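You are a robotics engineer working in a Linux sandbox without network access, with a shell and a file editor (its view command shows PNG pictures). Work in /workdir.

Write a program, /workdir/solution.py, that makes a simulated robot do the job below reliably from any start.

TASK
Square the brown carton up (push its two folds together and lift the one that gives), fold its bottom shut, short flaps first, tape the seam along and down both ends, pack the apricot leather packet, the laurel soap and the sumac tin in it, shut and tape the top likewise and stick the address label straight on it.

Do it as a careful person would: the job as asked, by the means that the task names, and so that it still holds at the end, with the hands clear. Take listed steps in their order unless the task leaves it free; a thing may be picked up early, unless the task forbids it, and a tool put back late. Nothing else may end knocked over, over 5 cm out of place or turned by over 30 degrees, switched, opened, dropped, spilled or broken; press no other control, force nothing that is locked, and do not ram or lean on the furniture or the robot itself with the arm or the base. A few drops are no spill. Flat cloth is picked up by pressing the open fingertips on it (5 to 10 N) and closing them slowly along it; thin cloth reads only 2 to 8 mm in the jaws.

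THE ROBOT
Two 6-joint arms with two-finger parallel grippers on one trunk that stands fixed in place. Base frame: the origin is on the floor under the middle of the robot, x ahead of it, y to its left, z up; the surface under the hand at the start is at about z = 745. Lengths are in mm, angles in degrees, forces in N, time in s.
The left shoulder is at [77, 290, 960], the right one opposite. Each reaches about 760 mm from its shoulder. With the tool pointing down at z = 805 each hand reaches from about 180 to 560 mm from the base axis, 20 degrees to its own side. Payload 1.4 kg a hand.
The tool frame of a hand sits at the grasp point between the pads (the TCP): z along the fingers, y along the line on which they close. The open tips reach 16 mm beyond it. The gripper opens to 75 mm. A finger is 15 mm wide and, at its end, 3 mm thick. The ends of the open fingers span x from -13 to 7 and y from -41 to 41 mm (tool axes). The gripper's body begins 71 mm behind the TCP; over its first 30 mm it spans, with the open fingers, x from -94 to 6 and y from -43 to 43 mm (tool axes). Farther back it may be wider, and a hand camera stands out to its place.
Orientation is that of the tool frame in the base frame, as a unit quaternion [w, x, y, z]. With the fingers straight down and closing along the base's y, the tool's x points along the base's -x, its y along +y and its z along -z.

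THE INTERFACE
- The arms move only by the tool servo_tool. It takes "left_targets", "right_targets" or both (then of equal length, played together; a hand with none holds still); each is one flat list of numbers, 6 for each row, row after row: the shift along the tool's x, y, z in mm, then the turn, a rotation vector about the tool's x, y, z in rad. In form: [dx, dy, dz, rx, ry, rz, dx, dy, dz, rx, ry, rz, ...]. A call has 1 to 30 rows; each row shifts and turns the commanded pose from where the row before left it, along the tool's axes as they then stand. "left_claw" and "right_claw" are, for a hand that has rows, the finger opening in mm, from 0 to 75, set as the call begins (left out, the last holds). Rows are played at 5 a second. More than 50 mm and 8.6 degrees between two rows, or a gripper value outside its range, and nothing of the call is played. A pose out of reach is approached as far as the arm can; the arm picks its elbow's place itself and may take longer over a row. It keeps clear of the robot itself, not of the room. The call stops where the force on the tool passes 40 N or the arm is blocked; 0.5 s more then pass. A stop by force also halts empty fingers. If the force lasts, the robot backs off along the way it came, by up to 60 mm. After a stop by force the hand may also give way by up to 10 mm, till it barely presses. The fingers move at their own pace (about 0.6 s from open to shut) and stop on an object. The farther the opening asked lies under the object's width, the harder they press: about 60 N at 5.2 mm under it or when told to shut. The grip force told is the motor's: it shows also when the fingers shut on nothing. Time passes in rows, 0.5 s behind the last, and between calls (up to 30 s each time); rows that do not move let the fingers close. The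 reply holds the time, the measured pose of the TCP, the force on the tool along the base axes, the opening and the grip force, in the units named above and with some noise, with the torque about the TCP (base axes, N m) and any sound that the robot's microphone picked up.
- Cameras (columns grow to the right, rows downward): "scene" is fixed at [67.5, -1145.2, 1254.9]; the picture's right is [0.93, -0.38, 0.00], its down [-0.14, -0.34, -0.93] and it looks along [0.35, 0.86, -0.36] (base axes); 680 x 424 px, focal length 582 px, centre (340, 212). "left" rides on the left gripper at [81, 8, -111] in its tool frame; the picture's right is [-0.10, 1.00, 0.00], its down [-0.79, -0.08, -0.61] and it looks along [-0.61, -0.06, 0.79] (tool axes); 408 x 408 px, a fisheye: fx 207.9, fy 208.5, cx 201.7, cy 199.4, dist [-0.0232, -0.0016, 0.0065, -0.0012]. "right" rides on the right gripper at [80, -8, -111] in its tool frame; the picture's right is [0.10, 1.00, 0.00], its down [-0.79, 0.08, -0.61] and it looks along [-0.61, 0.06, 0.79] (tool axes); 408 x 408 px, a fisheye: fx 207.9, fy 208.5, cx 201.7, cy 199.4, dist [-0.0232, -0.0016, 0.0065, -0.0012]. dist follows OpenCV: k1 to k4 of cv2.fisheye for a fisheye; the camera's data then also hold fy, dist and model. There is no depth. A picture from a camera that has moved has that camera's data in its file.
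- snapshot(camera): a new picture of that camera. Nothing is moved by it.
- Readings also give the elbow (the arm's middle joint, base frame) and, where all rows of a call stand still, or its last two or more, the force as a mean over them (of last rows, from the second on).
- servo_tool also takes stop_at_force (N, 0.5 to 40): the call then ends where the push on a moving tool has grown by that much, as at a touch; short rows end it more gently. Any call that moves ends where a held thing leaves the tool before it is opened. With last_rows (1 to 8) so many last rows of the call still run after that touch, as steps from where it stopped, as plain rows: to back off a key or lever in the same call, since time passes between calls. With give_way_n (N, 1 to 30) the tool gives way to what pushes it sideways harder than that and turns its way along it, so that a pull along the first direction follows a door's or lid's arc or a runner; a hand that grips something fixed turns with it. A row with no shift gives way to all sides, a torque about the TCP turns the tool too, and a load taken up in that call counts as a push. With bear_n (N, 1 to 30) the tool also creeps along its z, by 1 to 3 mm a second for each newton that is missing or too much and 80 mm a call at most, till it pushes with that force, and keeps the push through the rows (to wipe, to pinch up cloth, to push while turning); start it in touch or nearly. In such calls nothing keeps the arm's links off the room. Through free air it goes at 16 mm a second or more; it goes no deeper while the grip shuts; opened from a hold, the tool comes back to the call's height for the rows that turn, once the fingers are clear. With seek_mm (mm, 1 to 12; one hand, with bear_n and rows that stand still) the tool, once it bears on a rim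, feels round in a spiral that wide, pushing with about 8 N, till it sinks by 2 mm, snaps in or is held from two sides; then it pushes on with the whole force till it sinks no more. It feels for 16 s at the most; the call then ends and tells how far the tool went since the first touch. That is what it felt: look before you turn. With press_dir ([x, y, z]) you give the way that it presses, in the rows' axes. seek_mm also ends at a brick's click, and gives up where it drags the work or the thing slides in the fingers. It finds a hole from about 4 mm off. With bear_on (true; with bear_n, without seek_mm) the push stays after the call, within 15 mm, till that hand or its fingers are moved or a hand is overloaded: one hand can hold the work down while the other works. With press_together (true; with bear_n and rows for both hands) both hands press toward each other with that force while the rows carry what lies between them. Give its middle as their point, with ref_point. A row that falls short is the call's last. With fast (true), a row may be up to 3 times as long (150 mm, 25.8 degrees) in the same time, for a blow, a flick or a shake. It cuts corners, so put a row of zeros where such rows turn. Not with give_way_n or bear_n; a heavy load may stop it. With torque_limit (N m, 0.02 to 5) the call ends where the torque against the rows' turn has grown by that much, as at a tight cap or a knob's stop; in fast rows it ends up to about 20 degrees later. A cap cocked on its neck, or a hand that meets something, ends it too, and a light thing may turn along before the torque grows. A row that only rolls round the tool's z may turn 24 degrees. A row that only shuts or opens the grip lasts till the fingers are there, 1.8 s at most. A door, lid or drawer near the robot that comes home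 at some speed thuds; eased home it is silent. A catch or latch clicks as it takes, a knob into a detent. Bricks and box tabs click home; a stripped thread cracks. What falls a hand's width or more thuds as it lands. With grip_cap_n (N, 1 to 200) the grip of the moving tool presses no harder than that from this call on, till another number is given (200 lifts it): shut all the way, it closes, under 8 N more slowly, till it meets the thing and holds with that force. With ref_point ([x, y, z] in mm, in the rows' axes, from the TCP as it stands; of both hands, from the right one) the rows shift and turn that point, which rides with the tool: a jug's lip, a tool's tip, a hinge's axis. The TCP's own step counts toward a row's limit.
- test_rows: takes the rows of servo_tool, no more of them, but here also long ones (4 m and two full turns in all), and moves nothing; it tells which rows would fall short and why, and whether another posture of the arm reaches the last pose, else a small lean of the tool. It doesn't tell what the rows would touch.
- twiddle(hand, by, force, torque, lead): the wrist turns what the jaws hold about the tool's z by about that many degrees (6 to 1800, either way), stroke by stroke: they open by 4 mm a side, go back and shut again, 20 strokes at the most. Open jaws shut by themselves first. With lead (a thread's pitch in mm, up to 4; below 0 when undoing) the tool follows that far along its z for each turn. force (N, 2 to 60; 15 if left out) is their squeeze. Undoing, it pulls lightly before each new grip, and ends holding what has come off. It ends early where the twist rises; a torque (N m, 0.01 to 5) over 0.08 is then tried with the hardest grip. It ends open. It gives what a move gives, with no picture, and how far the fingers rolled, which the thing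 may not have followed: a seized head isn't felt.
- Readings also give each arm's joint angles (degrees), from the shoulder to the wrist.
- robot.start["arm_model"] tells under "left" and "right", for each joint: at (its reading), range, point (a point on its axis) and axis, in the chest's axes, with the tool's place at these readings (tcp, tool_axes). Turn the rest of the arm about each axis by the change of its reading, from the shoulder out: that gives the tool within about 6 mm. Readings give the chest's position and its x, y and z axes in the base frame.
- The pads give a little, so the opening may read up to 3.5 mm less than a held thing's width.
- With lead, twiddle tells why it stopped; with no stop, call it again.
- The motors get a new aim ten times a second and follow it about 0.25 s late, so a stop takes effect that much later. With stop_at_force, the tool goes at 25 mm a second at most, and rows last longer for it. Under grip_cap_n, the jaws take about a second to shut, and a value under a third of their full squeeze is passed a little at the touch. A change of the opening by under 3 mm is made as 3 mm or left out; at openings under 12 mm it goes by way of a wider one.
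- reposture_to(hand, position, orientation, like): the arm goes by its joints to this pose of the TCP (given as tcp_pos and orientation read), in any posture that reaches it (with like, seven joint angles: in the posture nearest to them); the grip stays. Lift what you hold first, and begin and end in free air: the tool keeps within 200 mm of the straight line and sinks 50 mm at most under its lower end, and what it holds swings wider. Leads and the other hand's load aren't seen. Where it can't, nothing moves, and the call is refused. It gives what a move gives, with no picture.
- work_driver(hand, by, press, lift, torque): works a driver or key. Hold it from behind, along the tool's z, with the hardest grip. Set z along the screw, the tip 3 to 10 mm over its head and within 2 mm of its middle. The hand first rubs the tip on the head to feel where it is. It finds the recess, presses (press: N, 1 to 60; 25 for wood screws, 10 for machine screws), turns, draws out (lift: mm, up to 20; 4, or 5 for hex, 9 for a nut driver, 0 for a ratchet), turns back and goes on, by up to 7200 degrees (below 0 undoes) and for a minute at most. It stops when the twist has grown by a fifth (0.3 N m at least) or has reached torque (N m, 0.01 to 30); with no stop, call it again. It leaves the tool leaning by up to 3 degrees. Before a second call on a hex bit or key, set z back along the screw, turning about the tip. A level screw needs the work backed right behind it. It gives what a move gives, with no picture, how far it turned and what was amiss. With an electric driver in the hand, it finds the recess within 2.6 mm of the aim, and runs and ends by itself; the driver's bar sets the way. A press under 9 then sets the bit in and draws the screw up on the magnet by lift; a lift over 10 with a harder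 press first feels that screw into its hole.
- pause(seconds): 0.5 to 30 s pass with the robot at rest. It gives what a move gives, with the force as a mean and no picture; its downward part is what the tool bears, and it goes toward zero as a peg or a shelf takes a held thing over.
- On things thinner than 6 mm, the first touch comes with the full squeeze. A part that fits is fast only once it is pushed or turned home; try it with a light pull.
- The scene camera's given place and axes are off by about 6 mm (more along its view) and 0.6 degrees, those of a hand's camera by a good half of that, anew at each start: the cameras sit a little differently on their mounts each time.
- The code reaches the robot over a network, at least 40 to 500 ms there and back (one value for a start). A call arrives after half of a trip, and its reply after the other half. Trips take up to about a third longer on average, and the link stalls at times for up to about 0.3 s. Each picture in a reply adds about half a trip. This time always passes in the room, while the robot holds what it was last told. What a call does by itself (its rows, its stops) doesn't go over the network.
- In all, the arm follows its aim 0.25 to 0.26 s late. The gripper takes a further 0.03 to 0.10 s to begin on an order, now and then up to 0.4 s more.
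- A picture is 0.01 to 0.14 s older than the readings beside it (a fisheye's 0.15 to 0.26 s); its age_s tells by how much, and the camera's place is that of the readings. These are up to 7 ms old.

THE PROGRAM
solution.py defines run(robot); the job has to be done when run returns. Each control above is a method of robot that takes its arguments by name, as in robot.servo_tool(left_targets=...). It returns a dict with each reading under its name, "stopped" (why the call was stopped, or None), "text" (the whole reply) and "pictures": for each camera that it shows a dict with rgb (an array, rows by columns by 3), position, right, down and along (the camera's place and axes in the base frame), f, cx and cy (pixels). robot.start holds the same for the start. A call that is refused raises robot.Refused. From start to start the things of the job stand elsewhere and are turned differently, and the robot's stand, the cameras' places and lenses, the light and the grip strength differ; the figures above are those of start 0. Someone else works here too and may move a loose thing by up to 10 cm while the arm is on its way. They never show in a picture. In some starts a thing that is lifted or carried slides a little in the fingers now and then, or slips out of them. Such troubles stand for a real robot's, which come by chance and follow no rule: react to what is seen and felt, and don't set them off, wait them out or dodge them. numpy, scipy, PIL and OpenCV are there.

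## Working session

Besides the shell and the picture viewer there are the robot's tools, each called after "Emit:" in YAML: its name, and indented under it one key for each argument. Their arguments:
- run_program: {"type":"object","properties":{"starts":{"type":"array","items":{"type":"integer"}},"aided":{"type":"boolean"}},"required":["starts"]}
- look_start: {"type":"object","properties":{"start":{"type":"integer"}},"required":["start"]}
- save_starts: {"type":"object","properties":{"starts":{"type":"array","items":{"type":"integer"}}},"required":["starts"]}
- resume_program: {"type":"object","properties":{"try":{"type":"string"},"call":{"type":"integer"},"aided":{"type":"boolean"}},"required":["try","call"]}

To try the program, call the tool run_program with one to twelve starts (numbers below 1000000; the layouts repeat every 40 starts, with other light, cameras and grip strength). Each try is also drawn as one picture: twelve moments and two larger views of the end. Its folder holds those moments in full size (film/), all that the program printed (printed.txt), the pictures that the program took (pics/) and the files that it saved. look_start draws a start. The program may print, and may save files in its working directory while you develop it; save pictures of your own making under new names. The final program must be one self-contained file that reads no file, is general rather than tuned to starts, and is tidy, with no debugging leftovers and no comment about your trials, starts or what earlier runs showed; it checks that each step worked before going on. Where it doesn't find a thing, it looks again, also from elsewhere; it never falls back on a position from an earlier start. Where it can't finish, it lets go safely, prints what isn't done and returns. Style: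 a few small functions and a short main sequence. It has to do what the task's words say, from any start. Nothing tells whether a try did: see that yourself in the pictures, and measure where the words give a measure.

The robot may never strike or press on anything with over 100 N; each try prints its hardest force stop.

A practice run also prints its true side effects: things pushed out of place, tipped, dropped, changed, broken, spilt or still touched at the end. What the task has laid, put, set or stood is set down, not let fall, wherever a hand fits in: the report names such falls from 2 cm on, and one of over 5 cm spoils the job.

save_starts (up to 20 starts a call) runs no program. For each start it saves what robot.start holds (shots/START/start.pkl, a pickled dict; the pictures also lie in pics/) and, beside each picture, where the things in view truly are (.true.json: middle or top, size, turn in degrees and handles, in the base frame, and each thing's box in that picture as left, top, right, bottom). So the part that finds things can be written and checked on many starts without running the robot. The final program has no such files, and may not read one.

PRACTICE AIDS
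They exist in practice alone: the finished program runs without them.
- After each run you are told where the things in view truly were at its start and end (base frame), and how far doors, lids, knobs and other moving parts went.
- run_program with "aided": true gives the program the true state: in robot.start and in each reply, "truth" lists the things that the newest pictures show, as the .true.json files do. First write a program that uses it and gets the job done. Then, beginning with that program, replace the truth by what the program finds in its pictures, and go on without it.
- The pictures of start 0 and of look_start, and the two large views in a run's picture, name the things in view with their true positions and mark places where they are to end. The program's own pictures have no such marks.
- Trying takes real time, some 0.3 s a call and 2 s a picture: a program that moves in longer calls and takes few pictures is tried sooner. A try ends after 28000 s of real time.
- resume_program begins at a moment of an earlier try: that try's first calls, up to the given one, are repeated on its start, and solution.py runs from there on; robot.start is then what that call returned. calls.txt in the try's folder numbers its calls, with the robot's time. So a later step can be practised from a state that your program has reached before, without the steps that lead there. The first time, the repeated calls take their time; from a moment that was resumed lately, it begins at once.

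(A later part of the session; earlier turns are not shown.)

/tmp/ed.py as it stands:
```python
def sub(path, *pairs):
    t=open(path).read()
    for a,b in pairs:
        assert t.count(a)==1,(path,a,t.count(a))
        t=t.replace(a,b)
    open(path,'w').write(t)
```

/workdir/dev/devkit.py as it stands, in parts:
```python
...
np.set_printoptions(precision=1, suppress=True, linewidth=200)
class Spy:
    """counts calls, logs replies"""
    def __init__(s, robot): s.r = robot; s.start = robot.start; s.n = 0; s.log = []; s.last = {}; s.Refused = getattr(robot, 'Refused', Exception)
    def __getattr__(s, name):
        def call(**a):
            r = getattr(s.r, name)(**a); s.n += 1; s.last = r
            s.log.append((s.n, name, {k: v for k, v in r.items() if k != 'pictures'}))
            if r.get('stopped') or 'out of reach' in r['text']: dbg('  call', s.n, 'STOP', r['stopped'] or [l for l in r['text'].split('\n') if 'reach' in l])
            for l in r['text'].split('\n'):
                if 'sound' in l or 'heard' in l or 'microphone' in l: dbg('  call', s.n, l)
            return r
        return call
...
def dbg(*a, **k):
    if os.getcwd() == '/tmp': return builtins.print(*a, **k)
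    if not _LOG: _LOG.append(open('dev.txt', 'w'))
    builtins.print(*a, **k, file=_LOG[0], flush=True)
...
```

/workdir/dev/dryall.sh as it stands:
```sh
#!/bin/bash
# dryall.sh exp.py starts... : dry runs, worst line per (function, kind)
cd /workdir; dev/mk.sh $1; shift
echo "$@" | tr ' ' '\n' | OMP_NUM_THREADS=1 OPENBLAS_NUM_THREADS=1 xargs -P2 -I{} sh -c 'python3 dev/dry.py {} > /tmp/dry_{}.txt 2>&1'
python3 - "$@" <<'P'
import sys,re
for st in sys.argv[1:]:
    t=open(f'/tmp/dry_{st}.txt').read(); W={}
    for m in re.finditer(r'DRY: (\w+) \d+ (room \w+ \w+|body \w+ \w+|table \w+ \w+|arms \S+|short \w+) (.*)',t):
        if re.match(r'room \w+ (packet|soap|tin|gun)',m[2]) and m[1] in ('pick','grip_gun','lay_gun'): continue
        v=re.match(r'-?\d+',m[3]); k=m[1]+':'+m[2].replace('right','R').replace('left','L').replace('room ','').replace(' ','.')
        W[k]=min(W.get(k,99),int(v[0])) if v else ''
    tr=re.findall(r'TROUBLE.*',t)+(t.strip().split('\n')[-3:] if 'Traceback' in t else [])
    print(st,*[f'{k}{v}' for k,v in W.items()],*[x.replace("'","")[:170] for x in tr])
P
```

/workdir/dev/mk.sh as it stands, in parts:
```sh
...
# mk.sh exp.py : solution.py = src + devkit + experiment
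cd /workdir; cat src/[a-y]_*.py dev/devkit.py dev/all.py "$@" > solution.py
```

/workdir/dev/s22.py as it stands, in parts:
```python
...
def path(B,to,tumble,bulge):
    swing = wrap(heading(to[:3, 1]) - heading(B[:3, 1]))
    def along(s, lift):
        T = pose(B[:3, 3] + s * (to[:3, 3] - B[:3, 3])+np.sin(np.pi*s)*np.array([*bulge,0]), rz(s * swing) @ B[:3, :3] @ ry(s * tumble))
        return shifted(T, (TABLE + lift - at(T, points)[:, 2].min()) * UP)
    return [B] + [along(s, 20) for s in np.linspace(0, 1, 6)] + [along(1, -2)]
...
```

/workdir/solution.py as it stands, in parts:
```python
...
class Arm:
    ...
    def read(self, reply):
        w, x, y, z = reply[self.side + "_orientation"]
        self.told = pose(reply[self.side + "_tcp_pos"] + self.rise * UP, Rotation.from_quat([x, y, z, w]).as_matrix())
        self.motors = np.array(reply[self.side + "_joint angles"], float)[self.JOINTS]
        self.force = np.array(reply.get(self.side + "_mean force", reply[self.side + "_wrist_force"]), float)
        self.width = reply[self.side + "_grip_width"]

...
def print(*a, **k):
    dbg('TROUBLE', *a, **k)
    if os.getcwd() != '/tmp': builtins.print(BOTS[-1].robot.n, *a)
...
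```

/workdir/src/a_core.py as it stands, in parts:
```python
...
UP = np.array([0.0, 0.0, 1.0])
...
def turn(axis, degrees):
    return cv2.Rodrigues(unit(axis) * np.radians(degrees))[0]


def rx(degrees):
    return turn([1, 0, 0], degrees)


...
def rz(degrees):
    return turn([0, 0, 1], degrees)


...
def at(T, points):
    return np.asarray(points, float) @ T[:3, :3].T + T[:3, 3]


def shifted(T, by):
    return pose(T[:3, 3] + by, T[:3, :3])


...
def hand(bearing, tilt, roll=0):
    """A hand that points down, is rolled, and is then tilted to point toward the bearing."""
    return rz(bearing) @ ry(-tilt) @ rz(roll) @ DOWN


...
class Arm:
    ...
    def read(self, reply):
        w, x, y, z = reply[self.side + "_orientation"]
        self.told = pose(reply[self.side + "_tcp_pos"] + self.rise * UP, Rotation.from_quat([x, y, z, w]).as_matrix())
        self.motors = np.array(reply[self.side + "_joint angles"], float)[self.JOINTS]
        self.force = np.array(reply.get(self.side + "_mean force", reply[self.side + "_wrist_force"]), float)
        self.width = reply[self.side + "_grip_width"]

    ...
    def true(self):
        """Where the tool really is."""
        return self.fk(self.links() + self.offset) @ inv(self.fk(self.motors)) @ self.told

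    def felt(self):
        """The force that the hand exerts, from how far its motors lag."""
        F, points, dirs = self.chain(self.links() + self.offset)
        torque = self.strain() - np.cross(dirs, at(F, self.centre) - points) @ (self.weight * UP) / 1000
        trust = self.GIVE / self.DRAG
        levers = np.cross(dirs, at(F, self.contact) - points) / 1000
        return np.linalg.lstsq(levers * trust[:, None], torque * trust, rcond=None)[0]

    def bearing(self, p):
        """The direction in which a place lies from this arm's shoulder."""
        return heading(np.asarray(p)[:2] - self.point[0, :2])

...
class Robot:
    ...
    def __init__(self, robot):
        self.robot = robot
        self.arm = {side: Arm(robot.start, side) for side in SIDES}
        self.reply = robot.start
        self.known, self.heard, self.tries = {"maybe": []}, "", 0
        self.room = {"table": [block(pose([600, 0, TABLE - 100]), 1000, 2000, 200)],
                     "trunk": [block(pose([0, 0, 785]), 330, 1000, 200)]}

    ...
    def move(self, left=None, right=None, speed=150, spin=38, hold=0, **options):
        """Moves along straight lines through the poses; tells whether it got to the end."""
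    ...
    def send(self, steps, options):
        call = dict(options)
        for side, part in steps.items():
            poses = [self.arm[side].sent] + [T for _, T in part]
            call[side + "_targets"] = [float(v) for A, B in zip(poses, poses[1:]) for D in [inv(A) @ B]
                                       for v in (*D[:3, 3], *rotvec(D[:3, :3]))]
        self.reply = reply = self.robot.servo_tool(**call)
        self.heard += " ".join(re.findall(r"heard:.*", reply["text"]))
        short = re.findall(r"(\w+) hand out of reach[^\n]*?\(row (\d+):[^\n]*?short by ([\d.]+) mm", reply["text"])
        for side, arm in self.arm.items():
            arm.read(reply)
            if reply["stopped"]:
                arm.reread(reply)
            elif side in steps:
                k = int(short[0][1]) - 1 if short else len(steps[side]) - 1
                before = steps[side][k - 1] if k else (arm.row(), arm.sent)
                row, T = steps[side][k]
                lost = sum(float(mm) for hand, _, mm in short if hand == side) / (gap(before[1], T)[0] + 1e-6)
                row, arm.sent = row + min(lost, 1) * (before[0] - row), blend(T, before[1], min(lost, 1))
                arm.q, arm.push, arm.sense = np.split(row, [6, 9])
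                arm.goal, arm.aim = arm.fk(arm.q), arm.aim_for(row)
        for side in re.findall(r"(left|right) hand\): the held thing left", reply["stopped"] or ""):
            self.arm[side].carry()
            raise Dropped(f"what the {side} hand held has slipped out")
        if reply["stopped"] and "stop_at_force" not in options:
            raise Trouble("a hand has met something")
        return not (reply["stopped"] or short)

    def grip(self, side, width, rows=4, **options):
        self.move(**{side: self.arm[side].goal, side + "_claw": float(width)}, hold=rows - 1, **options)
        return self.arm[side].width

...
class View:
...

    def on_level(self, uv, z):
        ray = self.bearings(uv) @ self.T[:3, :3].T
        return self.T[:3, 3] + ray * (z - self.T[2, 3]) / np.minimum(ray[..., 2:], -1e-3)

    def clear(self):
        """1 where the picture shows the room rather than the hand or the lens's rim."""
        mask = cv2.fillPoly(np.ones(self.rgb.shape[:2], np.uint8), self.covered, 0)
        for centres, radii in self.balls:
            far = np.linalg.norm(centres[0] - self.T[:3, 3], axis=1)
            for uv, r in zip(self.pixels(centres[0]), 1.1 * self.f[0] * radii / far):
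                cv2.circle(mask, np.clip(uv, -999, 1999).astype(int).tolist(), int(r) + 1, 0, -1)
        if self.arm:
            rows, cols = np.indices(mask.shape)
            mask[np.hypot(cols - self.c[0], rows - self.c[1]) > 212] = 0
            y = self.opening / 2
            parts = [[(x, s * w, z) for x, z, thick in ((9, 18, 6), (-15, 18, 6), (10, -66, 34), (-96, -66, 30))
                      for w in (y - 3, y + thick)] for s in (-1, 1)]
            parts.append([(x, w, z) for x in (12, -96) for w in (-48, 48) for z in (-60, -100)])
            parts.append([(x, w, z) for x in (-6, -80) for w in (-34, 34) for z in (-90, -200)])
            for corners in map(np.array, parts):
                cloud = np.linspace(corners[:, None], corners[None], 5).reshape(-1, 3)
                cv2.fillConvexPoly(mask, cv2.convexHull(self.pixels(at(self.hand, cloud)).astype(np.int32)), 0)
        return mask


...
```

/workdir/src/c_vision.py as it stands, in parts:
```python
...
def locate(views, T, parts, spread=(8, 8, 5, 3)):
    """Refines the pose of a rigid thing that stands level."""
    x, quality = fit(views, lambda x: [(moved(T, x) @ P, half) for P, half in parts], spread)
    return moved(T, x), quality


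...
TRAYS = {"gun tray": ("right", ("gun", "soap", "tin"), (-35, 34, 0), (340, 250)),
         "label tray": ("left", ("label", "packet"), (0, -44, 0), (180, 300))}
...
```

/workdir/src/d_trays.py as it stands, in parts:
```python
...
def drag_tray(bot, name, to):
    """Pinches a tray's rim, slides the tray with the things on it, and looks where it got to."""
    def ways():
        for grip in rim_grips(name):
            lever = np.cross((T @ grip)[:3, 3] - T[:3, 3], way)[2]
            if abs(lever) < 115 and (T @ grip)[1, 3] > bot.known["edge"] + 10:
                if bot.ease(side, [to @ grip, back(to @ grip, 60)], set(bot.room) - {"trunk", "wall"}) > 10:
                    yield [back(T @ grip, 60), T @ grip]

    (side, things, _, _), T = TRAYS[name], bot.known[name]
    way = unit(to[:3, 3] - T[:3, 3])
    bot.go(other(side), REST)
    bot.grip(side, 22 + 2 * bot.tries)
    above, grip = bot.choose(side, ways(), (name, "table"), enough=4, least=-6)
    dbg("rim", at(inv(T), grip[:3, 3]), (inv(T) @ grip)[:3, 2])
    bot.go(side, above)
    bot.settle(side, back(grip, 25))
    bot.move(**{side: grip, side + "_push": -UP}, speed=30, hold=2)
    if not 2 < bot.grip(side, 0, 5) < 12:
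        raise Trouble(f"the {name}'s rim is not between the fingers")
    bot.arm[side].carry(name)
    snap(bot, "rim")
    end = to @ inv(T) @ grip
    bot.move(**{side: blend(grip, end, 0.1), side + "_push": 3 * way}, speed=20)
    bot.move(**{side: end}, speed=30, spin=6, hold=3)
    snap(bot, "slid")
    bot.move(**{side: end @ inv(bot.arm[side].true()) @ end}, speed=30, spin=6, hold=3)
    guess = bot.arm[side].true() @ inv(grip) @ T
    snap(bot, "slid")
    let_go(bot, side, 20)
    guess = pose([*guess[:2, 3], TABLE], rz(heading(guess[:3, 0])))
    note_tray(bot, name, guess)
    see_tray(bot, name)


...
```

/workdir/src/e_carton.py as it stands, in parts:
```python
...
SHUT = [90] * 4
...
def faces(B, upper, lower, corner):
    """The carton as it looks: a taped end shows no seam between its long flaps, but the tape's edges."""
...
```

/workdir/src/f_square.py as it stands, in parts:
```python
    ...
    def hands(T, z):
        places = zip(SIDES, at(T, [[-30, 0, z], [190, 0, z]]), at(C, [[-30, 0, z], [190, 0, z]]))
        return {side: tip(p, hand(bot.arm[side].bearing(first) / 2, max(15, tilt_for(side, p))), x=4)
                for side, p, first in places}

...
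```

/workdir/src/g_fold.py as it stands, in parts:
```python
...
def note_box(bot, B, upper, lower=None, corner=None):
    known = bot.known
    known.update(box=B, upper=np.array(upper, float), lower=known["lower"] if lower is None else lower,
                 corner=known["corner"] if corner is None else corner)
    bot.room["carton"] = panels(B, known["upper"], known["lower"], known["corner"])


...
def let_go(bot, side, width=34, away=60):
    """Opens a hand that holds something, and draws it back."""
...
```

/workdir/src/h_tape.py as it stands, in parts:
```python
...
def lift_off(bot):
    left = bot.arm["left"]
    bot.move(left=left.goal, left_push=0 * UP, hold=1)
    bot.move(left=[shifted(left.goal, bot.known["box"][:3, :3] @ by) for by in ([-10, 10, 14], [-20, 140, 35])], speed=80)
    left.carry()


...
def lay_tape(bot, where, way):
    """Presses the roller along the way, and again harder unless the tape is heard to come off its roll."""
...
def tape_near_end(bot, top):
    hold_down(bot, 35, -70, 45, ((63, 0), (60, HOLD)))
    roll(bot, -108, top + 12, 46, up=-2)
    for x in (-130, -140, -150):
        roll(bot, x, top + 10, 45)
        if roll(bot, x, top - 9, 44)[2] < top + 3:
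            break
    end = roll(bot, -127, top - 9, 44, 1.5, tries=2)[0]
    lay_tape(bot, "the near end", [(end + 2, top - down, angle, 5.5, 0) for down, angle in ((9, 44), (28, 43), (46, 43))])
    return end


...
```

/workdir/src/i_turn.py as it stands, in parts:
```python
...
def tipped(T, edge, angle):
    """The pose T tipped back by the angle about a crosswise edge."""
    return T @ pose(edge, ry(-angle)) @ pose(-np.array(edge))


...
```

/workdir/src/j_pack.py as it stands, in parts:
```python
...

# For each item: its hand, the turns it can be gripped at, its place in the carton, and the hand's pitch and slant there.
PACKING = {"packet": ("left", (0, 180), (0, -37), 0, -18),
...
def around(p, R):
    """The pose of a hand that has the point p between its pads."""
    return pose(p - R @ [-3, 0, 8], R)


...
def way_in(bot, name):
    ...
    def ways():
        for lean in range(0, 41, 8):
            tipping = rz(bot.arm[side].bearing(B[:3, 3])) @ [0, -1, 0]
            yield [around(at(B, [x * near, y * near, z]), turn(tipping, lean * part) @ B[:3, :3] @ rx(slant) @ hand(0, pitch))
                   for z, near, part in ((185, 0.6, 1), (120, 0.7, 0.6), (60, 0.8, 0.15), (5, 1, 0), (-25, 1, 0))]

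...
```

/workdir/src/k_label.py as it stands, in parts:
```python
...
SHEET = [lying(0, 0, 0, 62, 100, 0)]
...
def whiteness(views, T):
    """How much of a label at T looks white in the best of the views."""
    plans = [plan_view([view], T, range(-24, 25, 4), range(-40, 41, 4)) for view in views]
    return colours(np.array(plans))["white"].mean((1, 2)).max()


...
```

View /workdir/v/a.png

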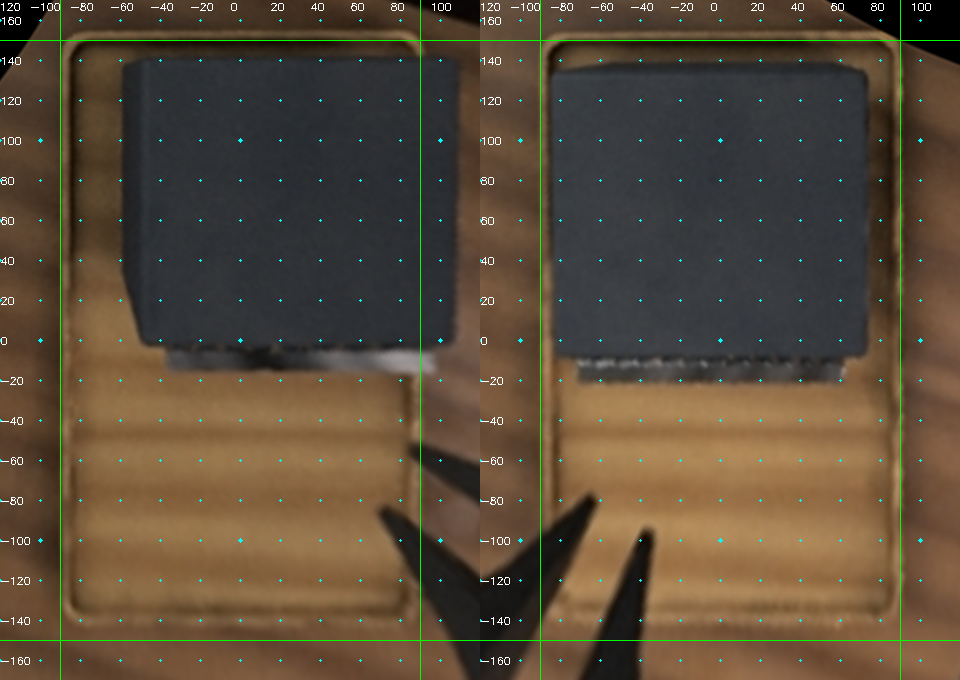

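```bash
cd /workdir; cat > /tmp/e1.py <<'E'
import sys; sys.path.insert(0,'/tmp')
from ed import sub
sub('src/d_trays.py',
("    bot.grip(side, 22 + 2 * bot.tries)\n","    bot.grip(side, 18)\n"),
("    let_go(bot, side, 20)\n","    let_go(bot, side, 18)\n"),
('side + "_push": -UP}, speed=30, hold=2)','side + "_push": -(3 + bot.tries) * UP}, speed=30, hold=2)'))
E
python3 /tmp/e1.py; time dev/dryall.sh dev/e39.py 21 39 35 9 33 1 37 11 25 26 28 29 30 32 34 36 38 10; cat src/f_square.py
```

```text
21 drag_tray:L.label-9 let_go:L.label-9 hook_flap:arms.cmd4
39 drag_tray:L.label-7 let_go:L.label-8
35
9
33 drag_tray:R.soap-2 let_go:R.soap-2
1
37 hook_flap:arms.cmd4
11
25
26 drag_tray:R.tin0
28
29
30
32
34
36
38
10


# ---------------------------------------------------------------- squaring the carton up

def facing(C, bearing, tilt, roll=0):
    """A hand's orientation, with its bearing counted from the way the lying carton's top points."""
    return C[:3, :3] @ hand(90 + bearing, tilt, roll)


def at_edge(C, tilt, v, z, opening=28):
    """The right hand with its lower fingertip at the near edge of the flat carton C."""
    R = facing(C, np.clip(-70 - heading(C[:3, 0]), 0, 15), tilt, -90)
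    return tip(at(C, [115, v, z]), R, y=-np.sign(R[2, 1]) * (opening / 2 + 1.5))


def at_flap(C, dip, radius, corner, bent=None):
    """The right hand on the upper long flap, when that is bent up and the walls have opened to the corner angle."""
    p = [-35, -55.5, 9] + rx(bent or -dip) @ [0, -radius, 0] + ry(-corner) @ [150, 0, 0]
    return tip(at(C, p), C[:3, :3] @ rx(-dip) @ rz(25) @ hand(90, 90, -90))


def on_flat(C, z):
    """The left hand on the middle of the flat carton."""
    p = at(C, [52, 13, z])
    return tip(p, facing(C, -25, max(25, tilt_for("left", p))))


def at_left_fold(C, u, z, lean, v=0):
    return tip(at(C, [u, v, z]), C[:3, :3] @ ry(-lean) @ hand(90, 10))


def on_left_wall(C, corner, height):
    u, _, z = [-110, 0, BOARD] + ry(-corner) @ [15, 0, BOARD + height]
    return at_left_fold(C, u, z, 14, -40)


def at_right_fold(C, corner, lean, slide=0.0):
    edge = [110 + slide + BOARD * np.sin(np.radians(corner)), 5, BOARD + 2] + ry(-corner) @ [150, 0, 0]
    tilt = np.interp(lean, [12, 40], [max(15, tilt_for("right", at(C, [265, 0, 0]))), 32])
    R = C[:3, :3] @ ry(-lean) @ hand(90, tilt)
    return pose(at(C, edge) - R @ [-1, 4.5, -2], R)


def over_right_fold(C, corner):
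    return shifted(at_right_fold(C, corner, 10, 14), 30 * UP)


def see_flat(bot):
    C = bot.known["carton"]
    views = [peek(bot, side, at(C, [u, -20, 0]), 300) for side, u in zip(SIDES, (-30, 190))]
    C, score, quality = find(views, "carton", near=C[:2, 3], reach=(330, 400))
    dbg("flat", C[:2, 3], heading(C[:3, 0]).round(), round(score, 2), round(quality, 2))
    if score < 0.8 or quality < 0.35:
        raise Trouble("the flat carton is not to be seen")
    return note(bot, "carton", C)


def handiness(bot, C):
    """The least room that the flat carton and the hands that open it would have at C."""
    poses = {"left": [on_flat(C, 50), at_left_fold(C, -126, 0, 5), on_left_wall(C, 2, 0)],
             "right": [at_edge(C, 44, -145, 0), at_edge(C, 44, -145, 32), at_flap(C, 48, 98, 2, -29),
                       at_flap(C, 48, 40, 48), at_right_fold(C, 13, 10, 14), over_right_fold(C, 15),
                       at_right_fold(C, 148, 40, 135)]}
    rim = at(C, outline(THINGS["carton"][3][:1])[0])
    return min(bot.spaces(rim, ("table", "carton")).min() + 4,
               *[bot.ease(side, [T], ("table", "carton", other(side))) for side in SIDES for T in poses[side]])


def roomy_place(bot, C):
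    """The place near C where the flat carton can best be opened."""
    def worth(T):
        return min(handiness(bot, T), 20) - np.dot(gap(C, T), (0.02, 0.05))

    rng, best = np.random.default_rng(0), pose([465, C[1, 3], TABLE], rz(-82))
    most = worth(best)
    for scale in np.geomspace(40, 4, 300):
        T = moved(best, rng.normal(0, scale * np.array([0.6, 1, 0.25, 0])))
        most, best = max((most, best), (worth(T), T), key=lambda pair: pair[0])
    dbg("roomy", best[:2, 3], heading(best[:3, 0]).round(), round(handiness(bot, best)), "now", round(handiness(bot, C)))
    return best


def slide_flat(bot, C, to):
    """Presses on the flat carton with both hands and slides it."""
    def hands(T, z):
        places = zip(SIDES, at(T, [[-30, 0, z], [190, 0, z]]), at(C, [[-30, 0, z], [190, 0, z]]))
        return {side: tip(p, hand(bot.arm[side].bearing(first) / 2, max(15, tilt_for(side, p))), x=4)
                for side, p, first in places}

    bot.meet(**hands(C, 50), claws=(50, 50))
    bot.move(**hands(C, 11), speed=60)
    bot.move(**hands(C, 11), left_push=-4 * UP, right_push=-4 * UP, hold=1)
    ways = {side: hands(to, 0)[side][:3, 3] - T[:3, 3] for side, T in hands(C, 0).items()}
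    drag = {side + "_push": 1.6 * way / max(np.linalg.norm(way), 15) - 4 * UP for side, way in ways.items()}
    bot.move(**hands(blend(C, to, 0.15), 11), **drag, speed=30)
    beyond = shifted(to, 12 * unit(sum(ways.values())))
    bot.move(**hands(beyond, 11), speed=40, hold=2)
    bot.move(**hands(beyond, 11), left_push=0 * UP, right_push=0 * UP, hold=1)
    bot.move(**hands(beyond, 60), left_claw=0, right_claw=0)
    note(bot, "carton", to)


def lay_out(bot):
    """Slides the flat carton to where both hands can work on it."""
    bot.meet(REST, REST, (0, 0))
    C = see_flat(bot)
    to = roomy_place(bot, C)
    for _ in range(4):
        now = handiness(bot, C)
        if now > min(handiness(bot, to) - 5, 10) or now > 1 and gap(C, to)[0] < 15:
            break
        slide_flat(bot, C, to)
        C = see_flat(bot)
    return C


def easiest(bot, angles, poses):
    """The first of the angles at which the right hand gets through its poses with ease, else the best."""
    return max(angles, key=lambda angle: min(bot.ease("right", poses(angle), ("table", "carton", "left")), 6))


def hook_flap(bot):
    """Hooks a finger under the upper long flap where it overhangs, pinches it and bends it up."""
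    def bent(angle):
        _, v, height = rx(-angle) @ [0, -68, 0]
        return at_edge(C, min(tilt, 90 - angle), v - 55.5, z + 6 + height, 4)

    C, right = lay_out(bot), bot.arm["right"]
    tilt = easiest(bot, (48, 44, 40, 36), lambda tilt: [at_edge(C, tilt, -143, z) for z in (32, -2)])
    edge = functools.partial(at_edge, C, tilt)
    bot.meet(on_flat(C, 50), edge(-143, 32), (50, 28))
    bot.move(left=on_flat(C, 22), right=edge(-143, 12))
    bot.move(left=on_flat(C, 9), right=edge(-143, -2), speed=30)
    bot.move(left=on_flat(C, 9), right=edge(-143, -2), left_push=-20 * UP, right_push=-2 * UP, hold=2)
    z = right.true()[2, 3] - edge(-143, 0)[2, 3]
    bot.move(right=edge(-144, z + 3), right_push=0 * UP, speed=20)
    bot.move(right=edge(-126, z + 2.5), speed=20)
    bot.move(right=edge(-123, z + 7), right_push=6 * C[:3, 1], speed=10)
    bot.move(right=edge(-123, z + 12, 4), right_claw=0, right_push=4 * C[:3, 1] + 2 * UP, speed=15, hold=3)
    dbg("tilt", tilt, "z", z, "width", right.width)
    for angle in (15, 30, 45, 60):
        if 2 < right.width < 8.5:
            bot.move(right=bent(angle), right_push=5 * C[:3, :3] @ rx(-angle) @ UP, speed=15)
    caught = 2 < right.width < 8.5
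    snap(bot, "bent")
    bot.move(right=bent(32 if caught else 3), right_push=0 * UP, speed=40)
    bot.grip("right", 20)
    bot.move(left=on_flat(C, 50), right=back(right.goal, 35), left_push=0 * UP, speed=60)
    if not caught:
        raise Trouble("the fingers do not get under the flap")
    bot.known.update(corner=2, bent=-29)


def lift_wall(bot):
    """Lifts the upper wall by its bent flap while the left hand rides on the left wall, so that the folds give."""
    C, start, bent = (bot.known[key] for key in ("carton", "corner", "bent"))
    if start > 7:
        return
    dip = easiest(bot, (44, 48, 52, 56), lambda dip: [at_flap(C, dip, 98, start, bent), at_flap(C, dip, 40, 46)])
    left, right = functools.partial(on_left_wall, C), functools.partial(at_flap, C, dip)
    bot.meet(left(start, 35), right(98, start, bent), (0, 36))
    bot.move(left=left(start, 0), right=right(58, start, bent), speed=40)
    bot.move(left=left(start, -2), right=right(40, start), left_push=-8 * UP, speed=30)
    if bot.grip("right", 0, 5) > 1.5:
        for corner in (15, 30, 46):
            normal = C[:3, :3] @ ry(-corner) @ UP
            bot.move(left=left(corner, -2), right=right(40, corner), left_push=-8 * normal, right_push=3.5 * normal,
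                     speed=30)
        snap(bot, "lifted")
    bot.move(left=left(18, 0), right=right(40, 18), left_push=0 * UP, right_push=0 * UP, speed=40)
    bot.grip("right", 30)
    bot.move(left=left(18, 50), right=back(bot.arm["right"].goal, 50), speed=60)
    note_tube(bot, C, 10)
    see_tube(bot)
    if bot.known["corner"] <= 7:
        raise Trouble("the carton stays flat")


def tube_parts(C, corner, bent):
    return panels(tube(C, corner), (0, 0, bent, 0), (0, 0, 0, 0), corner)


def note_tube(bot, C, corner, bent=None):
    bot.known.update(carton=C, corner=corner, bent=bent or bot.known["bent"])
    bot.room["carton"] = tube_parts(C, corner, bot.known["bent"])


def see_tube(bot, spread=8):
    """Measures where the carton lies on its front wall, how far it is open and how far its flap is bent."""
    def measure(C, corner):
        x, quality = fit(views, lambda x: tube_parts(moved(C, x), corner + x[4], bent + x[5]),
                         (spread, spread, spread / 2, 2, spread / 2, 8))
        return quality, moved(C, x * [1, 1, 1, 0, 0, 0]), corner + x[4], bent + x[5]

    C, corner, bent = (bot.known[key] for key in ("carton", "corner", "bent"))
    views = [peek(bot, side, at(tube(C, corner), [u, 0, 90]), 300) for side, u in zip(SIDES, (-60, 60))]
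    best = measure(C, corner)
    for guess, enough in ((corner, 0.43), (10, 0.36), (30, 0.36), (55, 0.36), (90, 0.36)):
        if best[0] < enough:
            found = measure(search(views, C, tube_parts(np.eye(4), guess, bent))[0], guess)
            best = max(best, found, key=lambda result: result[0])
    if best[0] < 0.3:
        raise Trouble("the carton is not to be seen")
    note_tube(bot, *best[1:])


def push_folds(bot):
    """Pushes the two folds together and lifts the right one over, far enough for the walls to stay square."""
    lift_wall(bot)
    C, start, arm = bot.known["carton"], bot.known["corner"], bot.arm["left"]
    left, right = functools.partial(at_left_fold, C), functools.partial(at_right_fold, C)
    if start > 81:
        return
    bot.meet(left(-126, 40, 5), over_right_fold(C, start), (0, 0))
    arm.carry(contact=(-1, 0, 16))
    bot.move(left=left(-124, -4, 5), right=right(start, 10, 12), left_push=-UP, speed=40, hold=2)
    floor = at(inv(C) @ arm.true(), arm.contact)[2]
    dbg("floor", floor)
    bot.move(left=left(-114, floor, 5), right=right(start, 10), left_push=0 * UP, speed=20)
    for corner, force, z, lean, over, slide in ((start + 2, 7, 0, 5, 10, 0), (22, 9, 0, 5, 12, 0), (40, 7, 1, 5, 18, 0),
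                                                (62, 5.3, 9, 12, 28, 0), (76, 5, 12, 24, 33, 65), (92, 4.7, 12, 35, 38, 135)):
        if corner > start:
            push = force * C[:3, :3] @ unit(ry(-corner) @ [150, 0, 0] + [220, 0, 0])
            down = (z > 5) * force / np.tan(np.radians(corner))
            bot.move(left=left(slide - 113, floor + z, lean), right=right(corner, over, slide),
                     left_push=push * [1, 1, 0] - down * UP, right_push=-push, speed=40)
            note_tube(bot, C @ pose([slide, 0, 0]), max(start, 0.6 * corner))
    bot.move(left=left(slide - 113, floor + z, 35), right=right(96, 40, slide), left_push=0 * UP,
             right_push=-3.5 * C[:3, 0] - 8 * UP, speed=10)
    bot.move(left=[left(slide - 150, 50, 35), left(slide - 270, 190, 25)])
    arm.carry()
    for corner, side, down in ((110, 1.8, 8), (130, 1, 7), (148, 0, 6)):
        bot.move(right=right(corner, 40, slide), right_push=-side * C[:3, 0] - down * UP, speed=40, hold=2)
    bot.robot.pause(seconds=4)
    snap(bot, "over")
    bot.move(right=[right(corner, 40, slide) for corner in (130, 110, 90)], right_push=0 * UP, speed=60)
    bot.move(right=shifted(right(90, 30, slide + 30), 30 * UP))
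    note_tube(bot, C @ pose([slide - 30, 7, 0]), 92)
    see_tube(bot, 12)
    if bot.known["corner"] <= 81:
        raise Trouble("the carton is not square")
real	5m12.088s
user	10m1.847s
sys	0m16.622s
```

```bash
cd /workdir; cat > dev/final.py <<'E'
"""Builds the final solution.py: src without the dbg/snap statements; reports leftovers."""
import ast,glob,re,sys,builtins
src=''.join(open(f).read() for f in sorted(glob.glob('/workdir/src/[a-y]_*.py')))
drop=set()
for n in ast.walk(ast.parse(src)):
    if isinstance(n,ast.Expr) and isinstance(n.value,ast.Call) and getattr(n.value.func,'id','') in ('dbg','snap'):
        drop|=set(range(n.lineno,n.end_lineno+1))
out=''.join(l for i,l in enumerate(src.splitlines(True),1) if i not in drop)
tree=ast.parse(out)
for i,l in enumerate(out.split('\n'),1):
    if len(l)>120: print('long',i,len(l),l.strip()[:60])
loads={n.id for n in ast.walk(tree) if isinstance(n,ast.Name) and isinstance(n.ctx,ast.Load)}|{n.attr for n in ast.walk(tree) if isinstance(n,ast.Attribute) and isinstance(n.ctx,ast.Load)}
defined=set(dir(builtins))
for n in ast.walk(tree):
    names=[]
    if isinstance(n,(ast.FunctionDef,ast.ClassDef)): names=[n.name]
    elif isinstance(n,(ast.Import,ast.ImportFrom)): names=[a.asname or a.name for a in n.names]
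    elif isinstance(n,ast.Name) and isinstance(n.ctx,ast.Store): names=[n.id]
    elif isinstance(n,ast.Attribute) and isinstance(n.ctx,ast.Store): names=[n.attr]
    elif isinstance(n,ast.arg): defined.add(n.arg)
    elif isinstance(n,ast.ExceptHandler) and n.name: defined.add(n.name)
    defined|=set(names)
    for x in names:
        if x not in loads and x not in('_','run','__init__'): print('unused',x,getattr(n,'lineno',''))
for n in ast.walk(tree):
    if isinstance(n,ast.Name) and n.id not in defined: print('undefined',n.id,n.lineno)
    if isinstance(n,ast.FunctionDef):
        L={m.id for m in ast.walk(n) if isinstance(m,ast.Name) and isinstance(m.ctx,ast.Load)}
        S={m.id for m in ast.walk(n) if isinstance(m,ast.Name) and isinstance(m.ctx,ast.Store)}|{a.arg for a in n.args.args}
        if S-L-{'_','self'}: print('unused in',n.name,S-L-{'_','self'})
open(sys.argv[1] if len(sys.argv)>1 else '/workdir/solution.py','w').write(out); print(len(out.split('\n')),'lines')
E
python3 dev/final.py /tmp/final.py; cat src/i_turn.py src/k_label.py
```

```text
long 1291 126 (62, 5.3, 9, 12, 28, 0), (76, 5, 12, 24, 33, 65), (92, 4.7, 
long 1742 122 bot.move(left=[shifted(left.goal, bot.known["box"][:3, :3] @
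long 1818 122 lay_tape(bot, "the near end", [(end + 2, top - down, angle, 
long 1873 130 for (T, angle), (side, sign, *rolls) in itertools.product(st
long 1899 123 bot.move(**hands([(tipped(end, edge, angle), 90 - angle) for
long 1946 121 # For each item: its hand, the turns it can be gripped at, i
long 1998 126 yield [around(at(B, [x * near, y * near, z]), turn(tipping, 
unused felt 272
unused on_level 546
unused sure 2115
unused in drag_tray {'things'}
unused in lay_label {'quality', 'sure'}
2262 lines


# ---------------------------------------------------------------- turning the carton over

def tumbling(bot, to, angle, s, lift):
    """The carton's pose part of the way to a place, while it tips forward, this far above the table."""
    B, known = bot.known["box"], bot.known
    swing = wrap(heading(to[:3, 1]) - heading(B[:3, 1]))
    T = pose(B[:3, 3] + s * (to[:3, 3] - B[:3, 3]), rz(s * swing) @ B[:3, :3] @ ry(s * angle))
    lowest = outline(panels(T, known["upper"], known["lower"], known["corner"]))[0][:, 2].min()
    return shifted(T, (TABLE + lift - lowest) * UP)


def tipped(T, edge, angle):
    """The pose T tipped back by the angle about a crosswise edge."""
    return T @ pose(edge, ry(-angle)) @ pose(-np.array(edge))


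def lay_on_end(bot):
    """Takes the carton between a pad of each hand, near an upper corner, and lets it turn onto its far end."""
    def hands(steps, out=0):
        ways = {side: [] for side in SIDES}
        for (T, angle), (side, sign, *rolls) in itertools.product(steps, (("left", 1, -45, -15, -22), ("right", -1, -55, 3, 14))):
            R = rz(heading(T[:3, 1]) - 90) @ ry(np.interp(angle, [0, 60, 90], rolls)) @ hand(-90 * sign, 45, 90 * sign)
            ways[side].append(tip(at(T, [-92, (78.6 + out) * sign, 31]), R, y=-33.5 * np.sign(R[2, 1])))
        return ways

    def squeeze(T, force, down=0):
        return dict(left_push=-force * T[:3, 1] - down * UP, right_push=force * T[:3, 1] - down * UP)

    if bot.known["lower"][0] > 45:
        return
    B, end, edge = bot.known["box"], pose([484, -48, TABLE + 113.6], rz(-15) @ ry(90)), [113.6, 0, -130.5]
    start = {side: way[0] for side, way in hands([(B, 0)], 18).items()}
    for side, arm in bot.arm.items():
        arm.carry(contact=(-1, -33.5 * np.sign(start[side][2, 1]), 16))
    bot.meet(**start, claws=(67, 67))
    bot.move(**hands([(B, 0)]), speed=30)
    bot.move(**hands([(B, 0)]), **squeeze(B, 8), hold=3)
    tips = [at(arm.true(), arm.contact) for arm in bot.arm.values()]
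    dbg("span", at(inv(B), tips))
    if abs((tips[0] - tips[1]) @ B[:3, 1] - 157) > 15:
        raise Trouble("the carton is not between the hands")
    way = [(tumbling(bot, tipped(end, edge, 30), 60, s, 10), 60 * s) for s in np.linspace(0, 1, 7)[1:]]
    doubt(bot)
    note_box(bot, end @ pose([0, 0, -18], ry(180)), [0] * 4, SHUT, 180 - bot.known["corner"])
    bot.move(**hands(way[:3]), **squeeze(way[2][0], 8, -0.4), speed=50, spin=20)
    bot.move(**hands(way[3:]), **squeeze(end, 8, -0.4), speed=50, spin=20, hold=2)
    snap(bot, "up")
    bot.move(**hands([(tipped(end, edge, angle), 90 - angle) for angle in (30, 22, 15)]), **squeeze(end, 7), speed=40)
    bot.move(**hands([(tipped(end, edge, angle), 90 - angle) for angle in (7, 0)]), **squeeze(end, 6, 1), speed=40, hold=2)
    bot.move(**hands([(end, 90)]), **squeeze(end, 0), hold=3)
    bot.move(**hands([(end, 90)], 18), speed=40)
    for arm in bot.arm.values():
        arm.carry()
    see_box(bot)
    if bot.known["lower"][0] < 45:
        raise Trouble("the carton has not turned")


def set_upright(bot):
    """Takes the carton by a top flap and sets it on its bottom; for the last part it turns in a loose grip."""
    def holding(T, skew):
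        return pinch(flap(T, "left", bot.known["upper"][2], bot.known["corner"]), skew, 41, 20)

    def tip_to(angle):
        return tipped(place, [-113.6, 0, -59.3], angle)

    B, place = bot.known["box"], PLACES["top"]
    if B[2, 2] > 0.5:
        return
    ready = back(holding(B, -12), 48)
    way = bot.choose("left", ([shifted(ready, z * UP) for z in np.linspace(top, 0, 5)] for top in (200, 100, 0)),
                     ("right",), enough=12, least=-10)
    bot.meet(way[0], REST, (40, None))
    bot.move(left=way, speed=80, hold=1)
    bot.move(left=holding(B, -12), speed=50, hold=1)
    if bot.grip("left", 0, 6, grip_cap_n=30) < 1.5:
        raise Trouble("the flap is not between the fingers")
    bot.arm["left"].carry("carton", 0.8, at(inv(holding(B, -12)), B[:3, 3]))
    way = [holding(tumbling(bot, tip_to(32), 58, s, 20), -12) for s in np.linspace(0, 1, 6)]
    doubt(bot)
    note_box(bot, place, bot.known["upper"])
    bot.move(left=way, speed=80, spin=25)
    snap(bot, "tipped")
    bot.move(left=holding(tip_to(32), -12), speed=30)
    bot.arm["left"].carry()
    bot.move(left=[holding(tip_to(angle), 20 - angle) for angle in (32, 24, 16)], left_push=-UP, speed=30, grip_cap_n=4)
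    bot.move(left=[holding(tip_to(angle), 20 - angle) for angle in (8, 0)], left_push=-2 * UP, speed=30, hold=2)
    bot.move(left=holding(place, 20), left_push=0 * UP, grip_cap_n=200, left_claw=34, hold=3)
    bot.move(left=back(holding(place, 20), 60))
    see_box(bot)
    if bot.known["box"][2, 2] < 0.5:
        raise Trouble("the carton does not stand upright")


# ---------------------------------------------------------------- the label

SHEET = [lying(0, 0, 0, 62, 100, 0)]
# The pinches that let the left hand lay the label along the seam: the hand's angle to the label's length, and its roll.
PINCHES = [(-65, -90), (80, 90), (-80, -90), (-45, -90), (65, 90), (95, 90), (-40, 90), (-20, -90), (0, -90),
           (110, 90), (-92, -90), (122, 90), (-101, -90)]


def dipped(T, angle):
    """The pose of a level hand, one finger above the other, with its fingers pointing down by the angle."""
    return tip(at(T, [-1, 0, 16]), turn(np.cross(UP, T[:3, 2]), angle) @ T[:3, :3])


def take_label(bot):
    """Pinches the corner of the label's free end and peels it off."""
    def ways():
        for dip, (about, roll) in itertools.product((15, 25, 35, 45, 55), PINCHES):
            corner = [np.clip(about / 3, -14, 14), np.interp(abs(about), [20, 45], [-34, -38]), 0]
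            grip = dipped(tip(at(L, corner), L[:3, :3] @ hand(90 + about, 90, roll)), dip)
            way_in = unit(L[:3, 1] * 1.5 + grip[:3, 2] * [1, 1, 0] * (abs(about) < 100))
            yield [shifted(grip, -32 * way_in), grip, shifted(grip, L[:3, :3] @ [0, -25, 65])]

    bot.go("right", REST)
    see(bot, "left", "label")
    L = bot.known["label"] @ pose([0, 0, 78])
    bot.grip("left", 48)
    bot.room["label"] = [block(L @ pose([0, 37, -36]), 120, 110, 75)]
    before, grip, after = bot.choose("left", ways(), enough=8)
    dbg("grip", (inv(L) @ grip)[:3, 2].round(2))
    bot.go("left", before)
    bot.settle("left", before)
    bot.move(left=grip, speed=30, hold=2)
    snap(bot, "in", ("left",))
    if np.linalg.norm(error(bot.arm["left"])) > 9:
        raise Trouble("the fingers do not get round the label")
    bot.grip("left", 0, 6)
    bot.move(left=after, speed=25)
    held = bot.known["held"] = inv(tip(at(grip, [-1, 0, 16]), axes(grip[:3, 2] * [1, 1, 0], grip[:3, 0]))) @ L
    bot.arm["left"].carry("label", load=[(*at(held, [x, y, 0]), 18) for x in (-17, 17) for y in (-35, 0, 35)])
    snap(bot, "peeled", ("left",))


def whiteness(views, T):
    """How much of a label at T looks white in the best of the views."""
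    plans = [plan_view([view], T, range(-24, 25, 4), range(-40, 41, 4)) for view in views]
    return colours(np.array(plans))["white"].mean((1, 2)).max()


def lay_label(bot):
    """Holds the label over the left flap, sees with the other camera how it lies, and lowers it square to the seam."""
    def hands(dip):
        B = bot.known["box"]
        T = max((B @ pose([0, 39, 60], rz(about)) @ inv(held) for about in (90, -90)),
                key=lambda T: T[:3, 2] @ B[:3, :2] @ [0.4, -1])
        rise = 80 * rz(heading(T[:3, 2])) @ [1 - np.cos(np.radians(dip)), 0, np.sin(np.radians(dip))]
        return [shifted(dipped(T, dip), by) for by in (rise + 30 * UP, rise, 12 * UP)]

    left, held = bot.arm["left"], bot.known["held"]
    load, left.load = left.load, []
    way = bot.choose("left", map(hands, (16, 22, 30, 10)), enough=5, least=-5)
    dip = np.degrees(np.arcsin(-way[0][2, 2]))
    left.load = load
    bot.go("left", way[0])
    left.load = []
    bot.settle("left", way[0])
    views = [peek(bot, "right", at(bot.known["box"], [0, 20, 60]), 230, rolls) for rolls in ((50, 30), (-50, -30))]
    B, quality = locate(views, bot.known["box"], faces(np.eye(4), SHUT, SHUT, bot.known["corner"]))
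    note_box(bot, B, SHUT)
    seen, sure = locate(views, left.true() @ held, SHEET, (6, 6, 5, 6))
    dbg("dip", dip, quality, sure, "white", whiteness(views, seen))
    if whiteness(views, seen) < 0.3:
        left.carry()
        raise Trouble("the label is not in the hand")
    off = inv(left.true() @ held) @ seen
    held = held @ pose([off[0, 3], 0, 0], rz(heading(off[:3, 0])))
    way = hands(dip)
    bot.settle("left", way[0])
    bot.move(left=way[1], speed=25, hold=1)
    bot.move(left=shifted(way[2], -12 * UP), speed=15, hold=2)
    snap(bot, "down", ("right",))
    return at(inv(B), at(way[2], [-1, 0, 16]))


def on_label(bot, x, z, turns=(20, 20, -20)):
    B = bot.known["box"]
    return tip(at(B, [x, 39, z]), B[:3, :3] @ hand(*turns), x=4)


def hand_over(bot, x):
    """Presses the label down at its free end, and takes the left hand off the other."""
    left, right = bot.arm["left"], bot.arm["right"]
    bot.grip("right", 0)
    above, down = bot.choose("right", ([on_label(bot, x, z, (bearing, tilt, roll)) for z in (100, 60)]
                                       for tilt in (20, 32, 44) for bearing in (20, 55, 90) for roll in (0, -45, 45)),
                             ("carton",), enough=25)
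    bot.go("right", above)
    right.carry(contact=(4, 0, 16))
    bot.move(right=down, speed=30)
    bot.move(right=down, right_push=-6 * UP, hold=2)
    bot.grip("left", 10)
    left.carry()
    out = left.goal[:3, 3] - 35 * unit(left.goal[:3, 2] * [1, 1, 0])
    ways = ([pose(out, rz(swing) @ left.goal[:3, :3])] for swing in (0, 12, -12, 24))
    bot.move(left=bot.choose("left", ways, ("carton",), enough=5, least=-50), speed=20)
    snap(bot, "out", ("scene", "right"))
    bot.move(right=down, right_push=0 * UP, hold=1)
    bot.move(right=above, speed=40)
    bot.move(left=bot.choose("left", ([shifted(left.goal, [x, 0, 25])] for x in (0, -15, -30)), enough=3, least=-50))


def smooth_label(bot, x):
    """Strokes the label flat from the end that is stuck."""
    way = np.sign(x)
    bot.meet(REST, on_label(bot, x, 95), (None, 36))
    bot.move(right=on_label(bot, x, 60), speed=30)
    bot.move(right=on_label(bot, x, 59), right_push=-6 * UP, hold=1)
    for width, xs in ((36, (-48,)), (50, (48,)), (14, (-48, 48))):
        bot.move(right=[on_label(bot, x * way, 59) for x in xs], right_claw=width, speed=35)
    bot.move(right=on_label(bot, 48 * way, 62), right_push=0 * UP, hold=1)
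    bot.move(right=on_label(bot, 48 * way, 110))
    bot.arm["right"].carry()


def see_label(bot):
    """Where the label sticks, in the carton's frame, or None."""
    views, B = see_box(bot), bot.known["box"]
    L = locate(views, B @ pose([0, 39, 59], rz(90)), SHEET, (8, 8, 5, 1))[0]
    dbg("label", at(inv(B), L[:3, 3]), heading((inv(B) @ L)[:3, 0]), whiteness(views, L))
    return inv(B) @ L if whiteness(views, L) > 0.45 else None


def stick_label(bot):
    if bot.arm["left"].thing == "label" or not bot.tries or see_label(bot) is None:
        if bot.arm["left"].thing != "label":
            take_label(bot)
        bot.known["free end"] = -30 * np.sign(lay_label(bot)[0])
        hand_over(bot, bot.known["free end"])
    smooth_label(bot, bot.known["free end"])
    L = see_label(bot)
    if L is None:
        raise Trouble("the label is not on the carton")
    if abs(wrap(heading(L[:3, 1]), 180)) > 8:
        print("Not done: the label does not sit straight")
```

```bash
cd /workdir; grep -n "\.force\|\.reply\|on_level\|felt(" src/*.py | cut -c1-170; cat > /tmp/e1.py <<'E'
import sys,re; sys.path.insert(0,'/tmp')
from ed import sub
t=open('src/a_core.py').read()
felt=t[t.index("    def felt(self):"):t.index("    def bearing(self, p):")]
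lev=t[t.index("    def on_level(self"):t.index("    def clear(self):")]
sub('src/a_core.py',(felt,''),(lev,''),
("""        self.force = np.array(reply.get(self.side + "_mean force", reply[self.side + "_wrist_force"]), float)
""",""),("        self.reply = robot.start\n",""),("self.reply = reply = self.robot","reply = self.robot"))
import textwrap
extra=textwrap.dedent(felt)+"Arm.felt = felt\n"+textwrap.dedent(lev)+"View.on_level = on_level\n"
sub('dev/devkit.py',("class Spy:",extra+"class Spy:"))
open('dev/util.py','a').write("\n"+extra)
sub('src/d_trays.py',("(side, things, _, _), T = TRAYS[name], bot.known[name]","side, T = TRAYS[name][0], bot.known[name]"))
sub('src/k_label.py',
("""    B, quality = locate(views, bot.known["box"], faces(np.eye(4), SHUT, SHUT, bot.known["corner"]))
    note_box(bot, B, SHUT)
    seen, sure = locate(views, left.true() @ held, SHEET, (6, 6, 5, 6))
    dbg("dip", dip, quality, sure, "white", whiteness(views, seen))
""","""    B = locate(views, bot.known["box"], faces(np.eye(4), SHUT, SHUT, bot.known["corner"]))[0]
    note_box(bot, B, SHUT)
    seen = locate(views, left.true() @ held, SHEET, (6, 6, 5, 6))[0]
    dbg("dip", dip, "white", whiteness(views, seen))
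"""))
sub('src/f_square.py',
("""    for corner, force, z, lean, over, slide in ((start + 2, 7, 0, 5, 10, 0), (22, 9, 0, 5, 12, 0), (40, 7, 1, 5, 18, 0),
                                                (62, 5.3, 9, 12, 28, 0), (76, 5, 12, 24, 33, 65), (92, 4.7, 12, 35, 38, 135)):
""","""    for corner, force, z, lean, over, slide in (
            (start + 2, 7, 0, 5, 10, 0), (22, 9, 0, 5, 12, 0), (40, 7, 1, 5, 18, 0),
            (62, 5.3, 9, 12, 28, 0), (76, 5, 12, 24, 33, 65), (92, 4.7, 12, 35, 38, 135)):
"""))
sub('src/h_tape.py',
("""    left = bot.arm["left"]
    bot.move(left=left.goal, left_push=0 * UP, hold=1)
    bot.move(left=[shifted(left.goal, bot.known["box"][:3, :3] @ by) for by in ([-10, 10, 14], [-20, 140, 35])], speed=80)
""","""    left, B = bot.arm["left"], bot.known["box"]
    bot.move(left=left.goal, left_push=0 * UP, hold=1)
    bot.move(left=[shifted(left.goal, B[:3, :3] @ by) for by in ([-10, 10, 14], [-20, 140, 35])], speed=80)
"""),
("""    lay_tape(bot, "the near end", [(end + 2, top - down, angle, 5.5, 0) for down, angle in ((9, 44), (28, 43), (46, 43))])
""","""    way = [(end + 2, top - down, angle, 5.5, 0) for down, angle in ((9, 44), (28, 43), (46, 43))]
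    lay_tape(bot, "the near end", way)
"""))
sub('src/i_turn.py',
("""        for (T, angle), (side, sign, *rolls) in itertools.product(steps, (("left", 1, -45, -15, -22), ("right", -1, -55, 3, 14))):
""","""        sides = ("left", 1, (-45, -15, -22)), ("right", -1, (-55, 3, 14))
        for (T, angle), (side, sign, rolls) in itertools.product(steps, sides):
"""),
("""    def squeeze(T, force, down=0):
""","""    def sinking(*angles):
        return hands([(tipped(end, edge, angle), 90 - angle) for angle in angles])

    def squeeze(T, force, down=0):
"""),
("hands([(tipped(end, edge, angle), 90 - angle) for angle in (30, 22, 15)]), **","sinking(30, 22, 15), **"),
("hands([(tipped(end, edge, angle), 90 - angle) for angle in (7, 0)]), **","sinking(7, 0), **"))
sub('src/j_pack.py',
("# For each item: its hand, the turns it can be gripped at, its place in the carton, and the hand's pitch and slant there.",
 "# For each item: its hand, the turns to grip it at, its place in the carton, and the hand's pitch and slant there."),
("""        for lean in range(0, 41, 8):
            tipping = rz(bot.arm[side].bearing(B[:3, 3])) @ [0, -1, 0]
            yield [around(at(B, [x * near, y * near, z]), turn(tipping, lean * part) @ B[:3, :3] @ rx(slant) @ hand(0, pitch))
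""","""        R, tipping = B[:3, :3] @ rx(slant) @ hand(0, pitch), rz(bot.arm[side].bearing(B[:3, 3])) @ [0, -1, 0]
        for lean in range(0, 41, 8):
            yield [around(at(B, [x * near, y * near, z]), turn(tipping, lean * part) @ R)
"""))
E
python3 /tmp/e1.py; python3 dev/final.py /tmp/final.py; dev/dryall.sh dev/e39.py 22 35; dev/go.sh dev/e40.py 10
```

```text
src/a_core.py:241:        self.force = np.array(reply.get(self.side + "_mean force", reply[self.side + "_wrist_force"]), float)
src/a_core.py:272:    def felt(self):
src/a_core.py:305:        self.reply = robot.start
src/a_core.py:467:        self.reply = reply = self.robot.servo_tool(**call)
src/a_core.py:546:    def on_level(self, uv, z):
src/h_tape.py:217:        dbg(bot.robot.n, np.array([x, z, angle]), got, right.felt() @ B[:3, :3])
2254 lines
22
35
DRY: grip_gun 286 room right gun -14 [ 421. -469.  769.]
DRY: lay_gun 347 room right gun -14 [ 419. -470.  766.]
DRY: grip_gun 619 room right gun -14 [ 421. -469.  769.]
DRY: lay_gun 677 room right gun -14 [ 419. -470.  766.]
TROUBLE Done.
built
```

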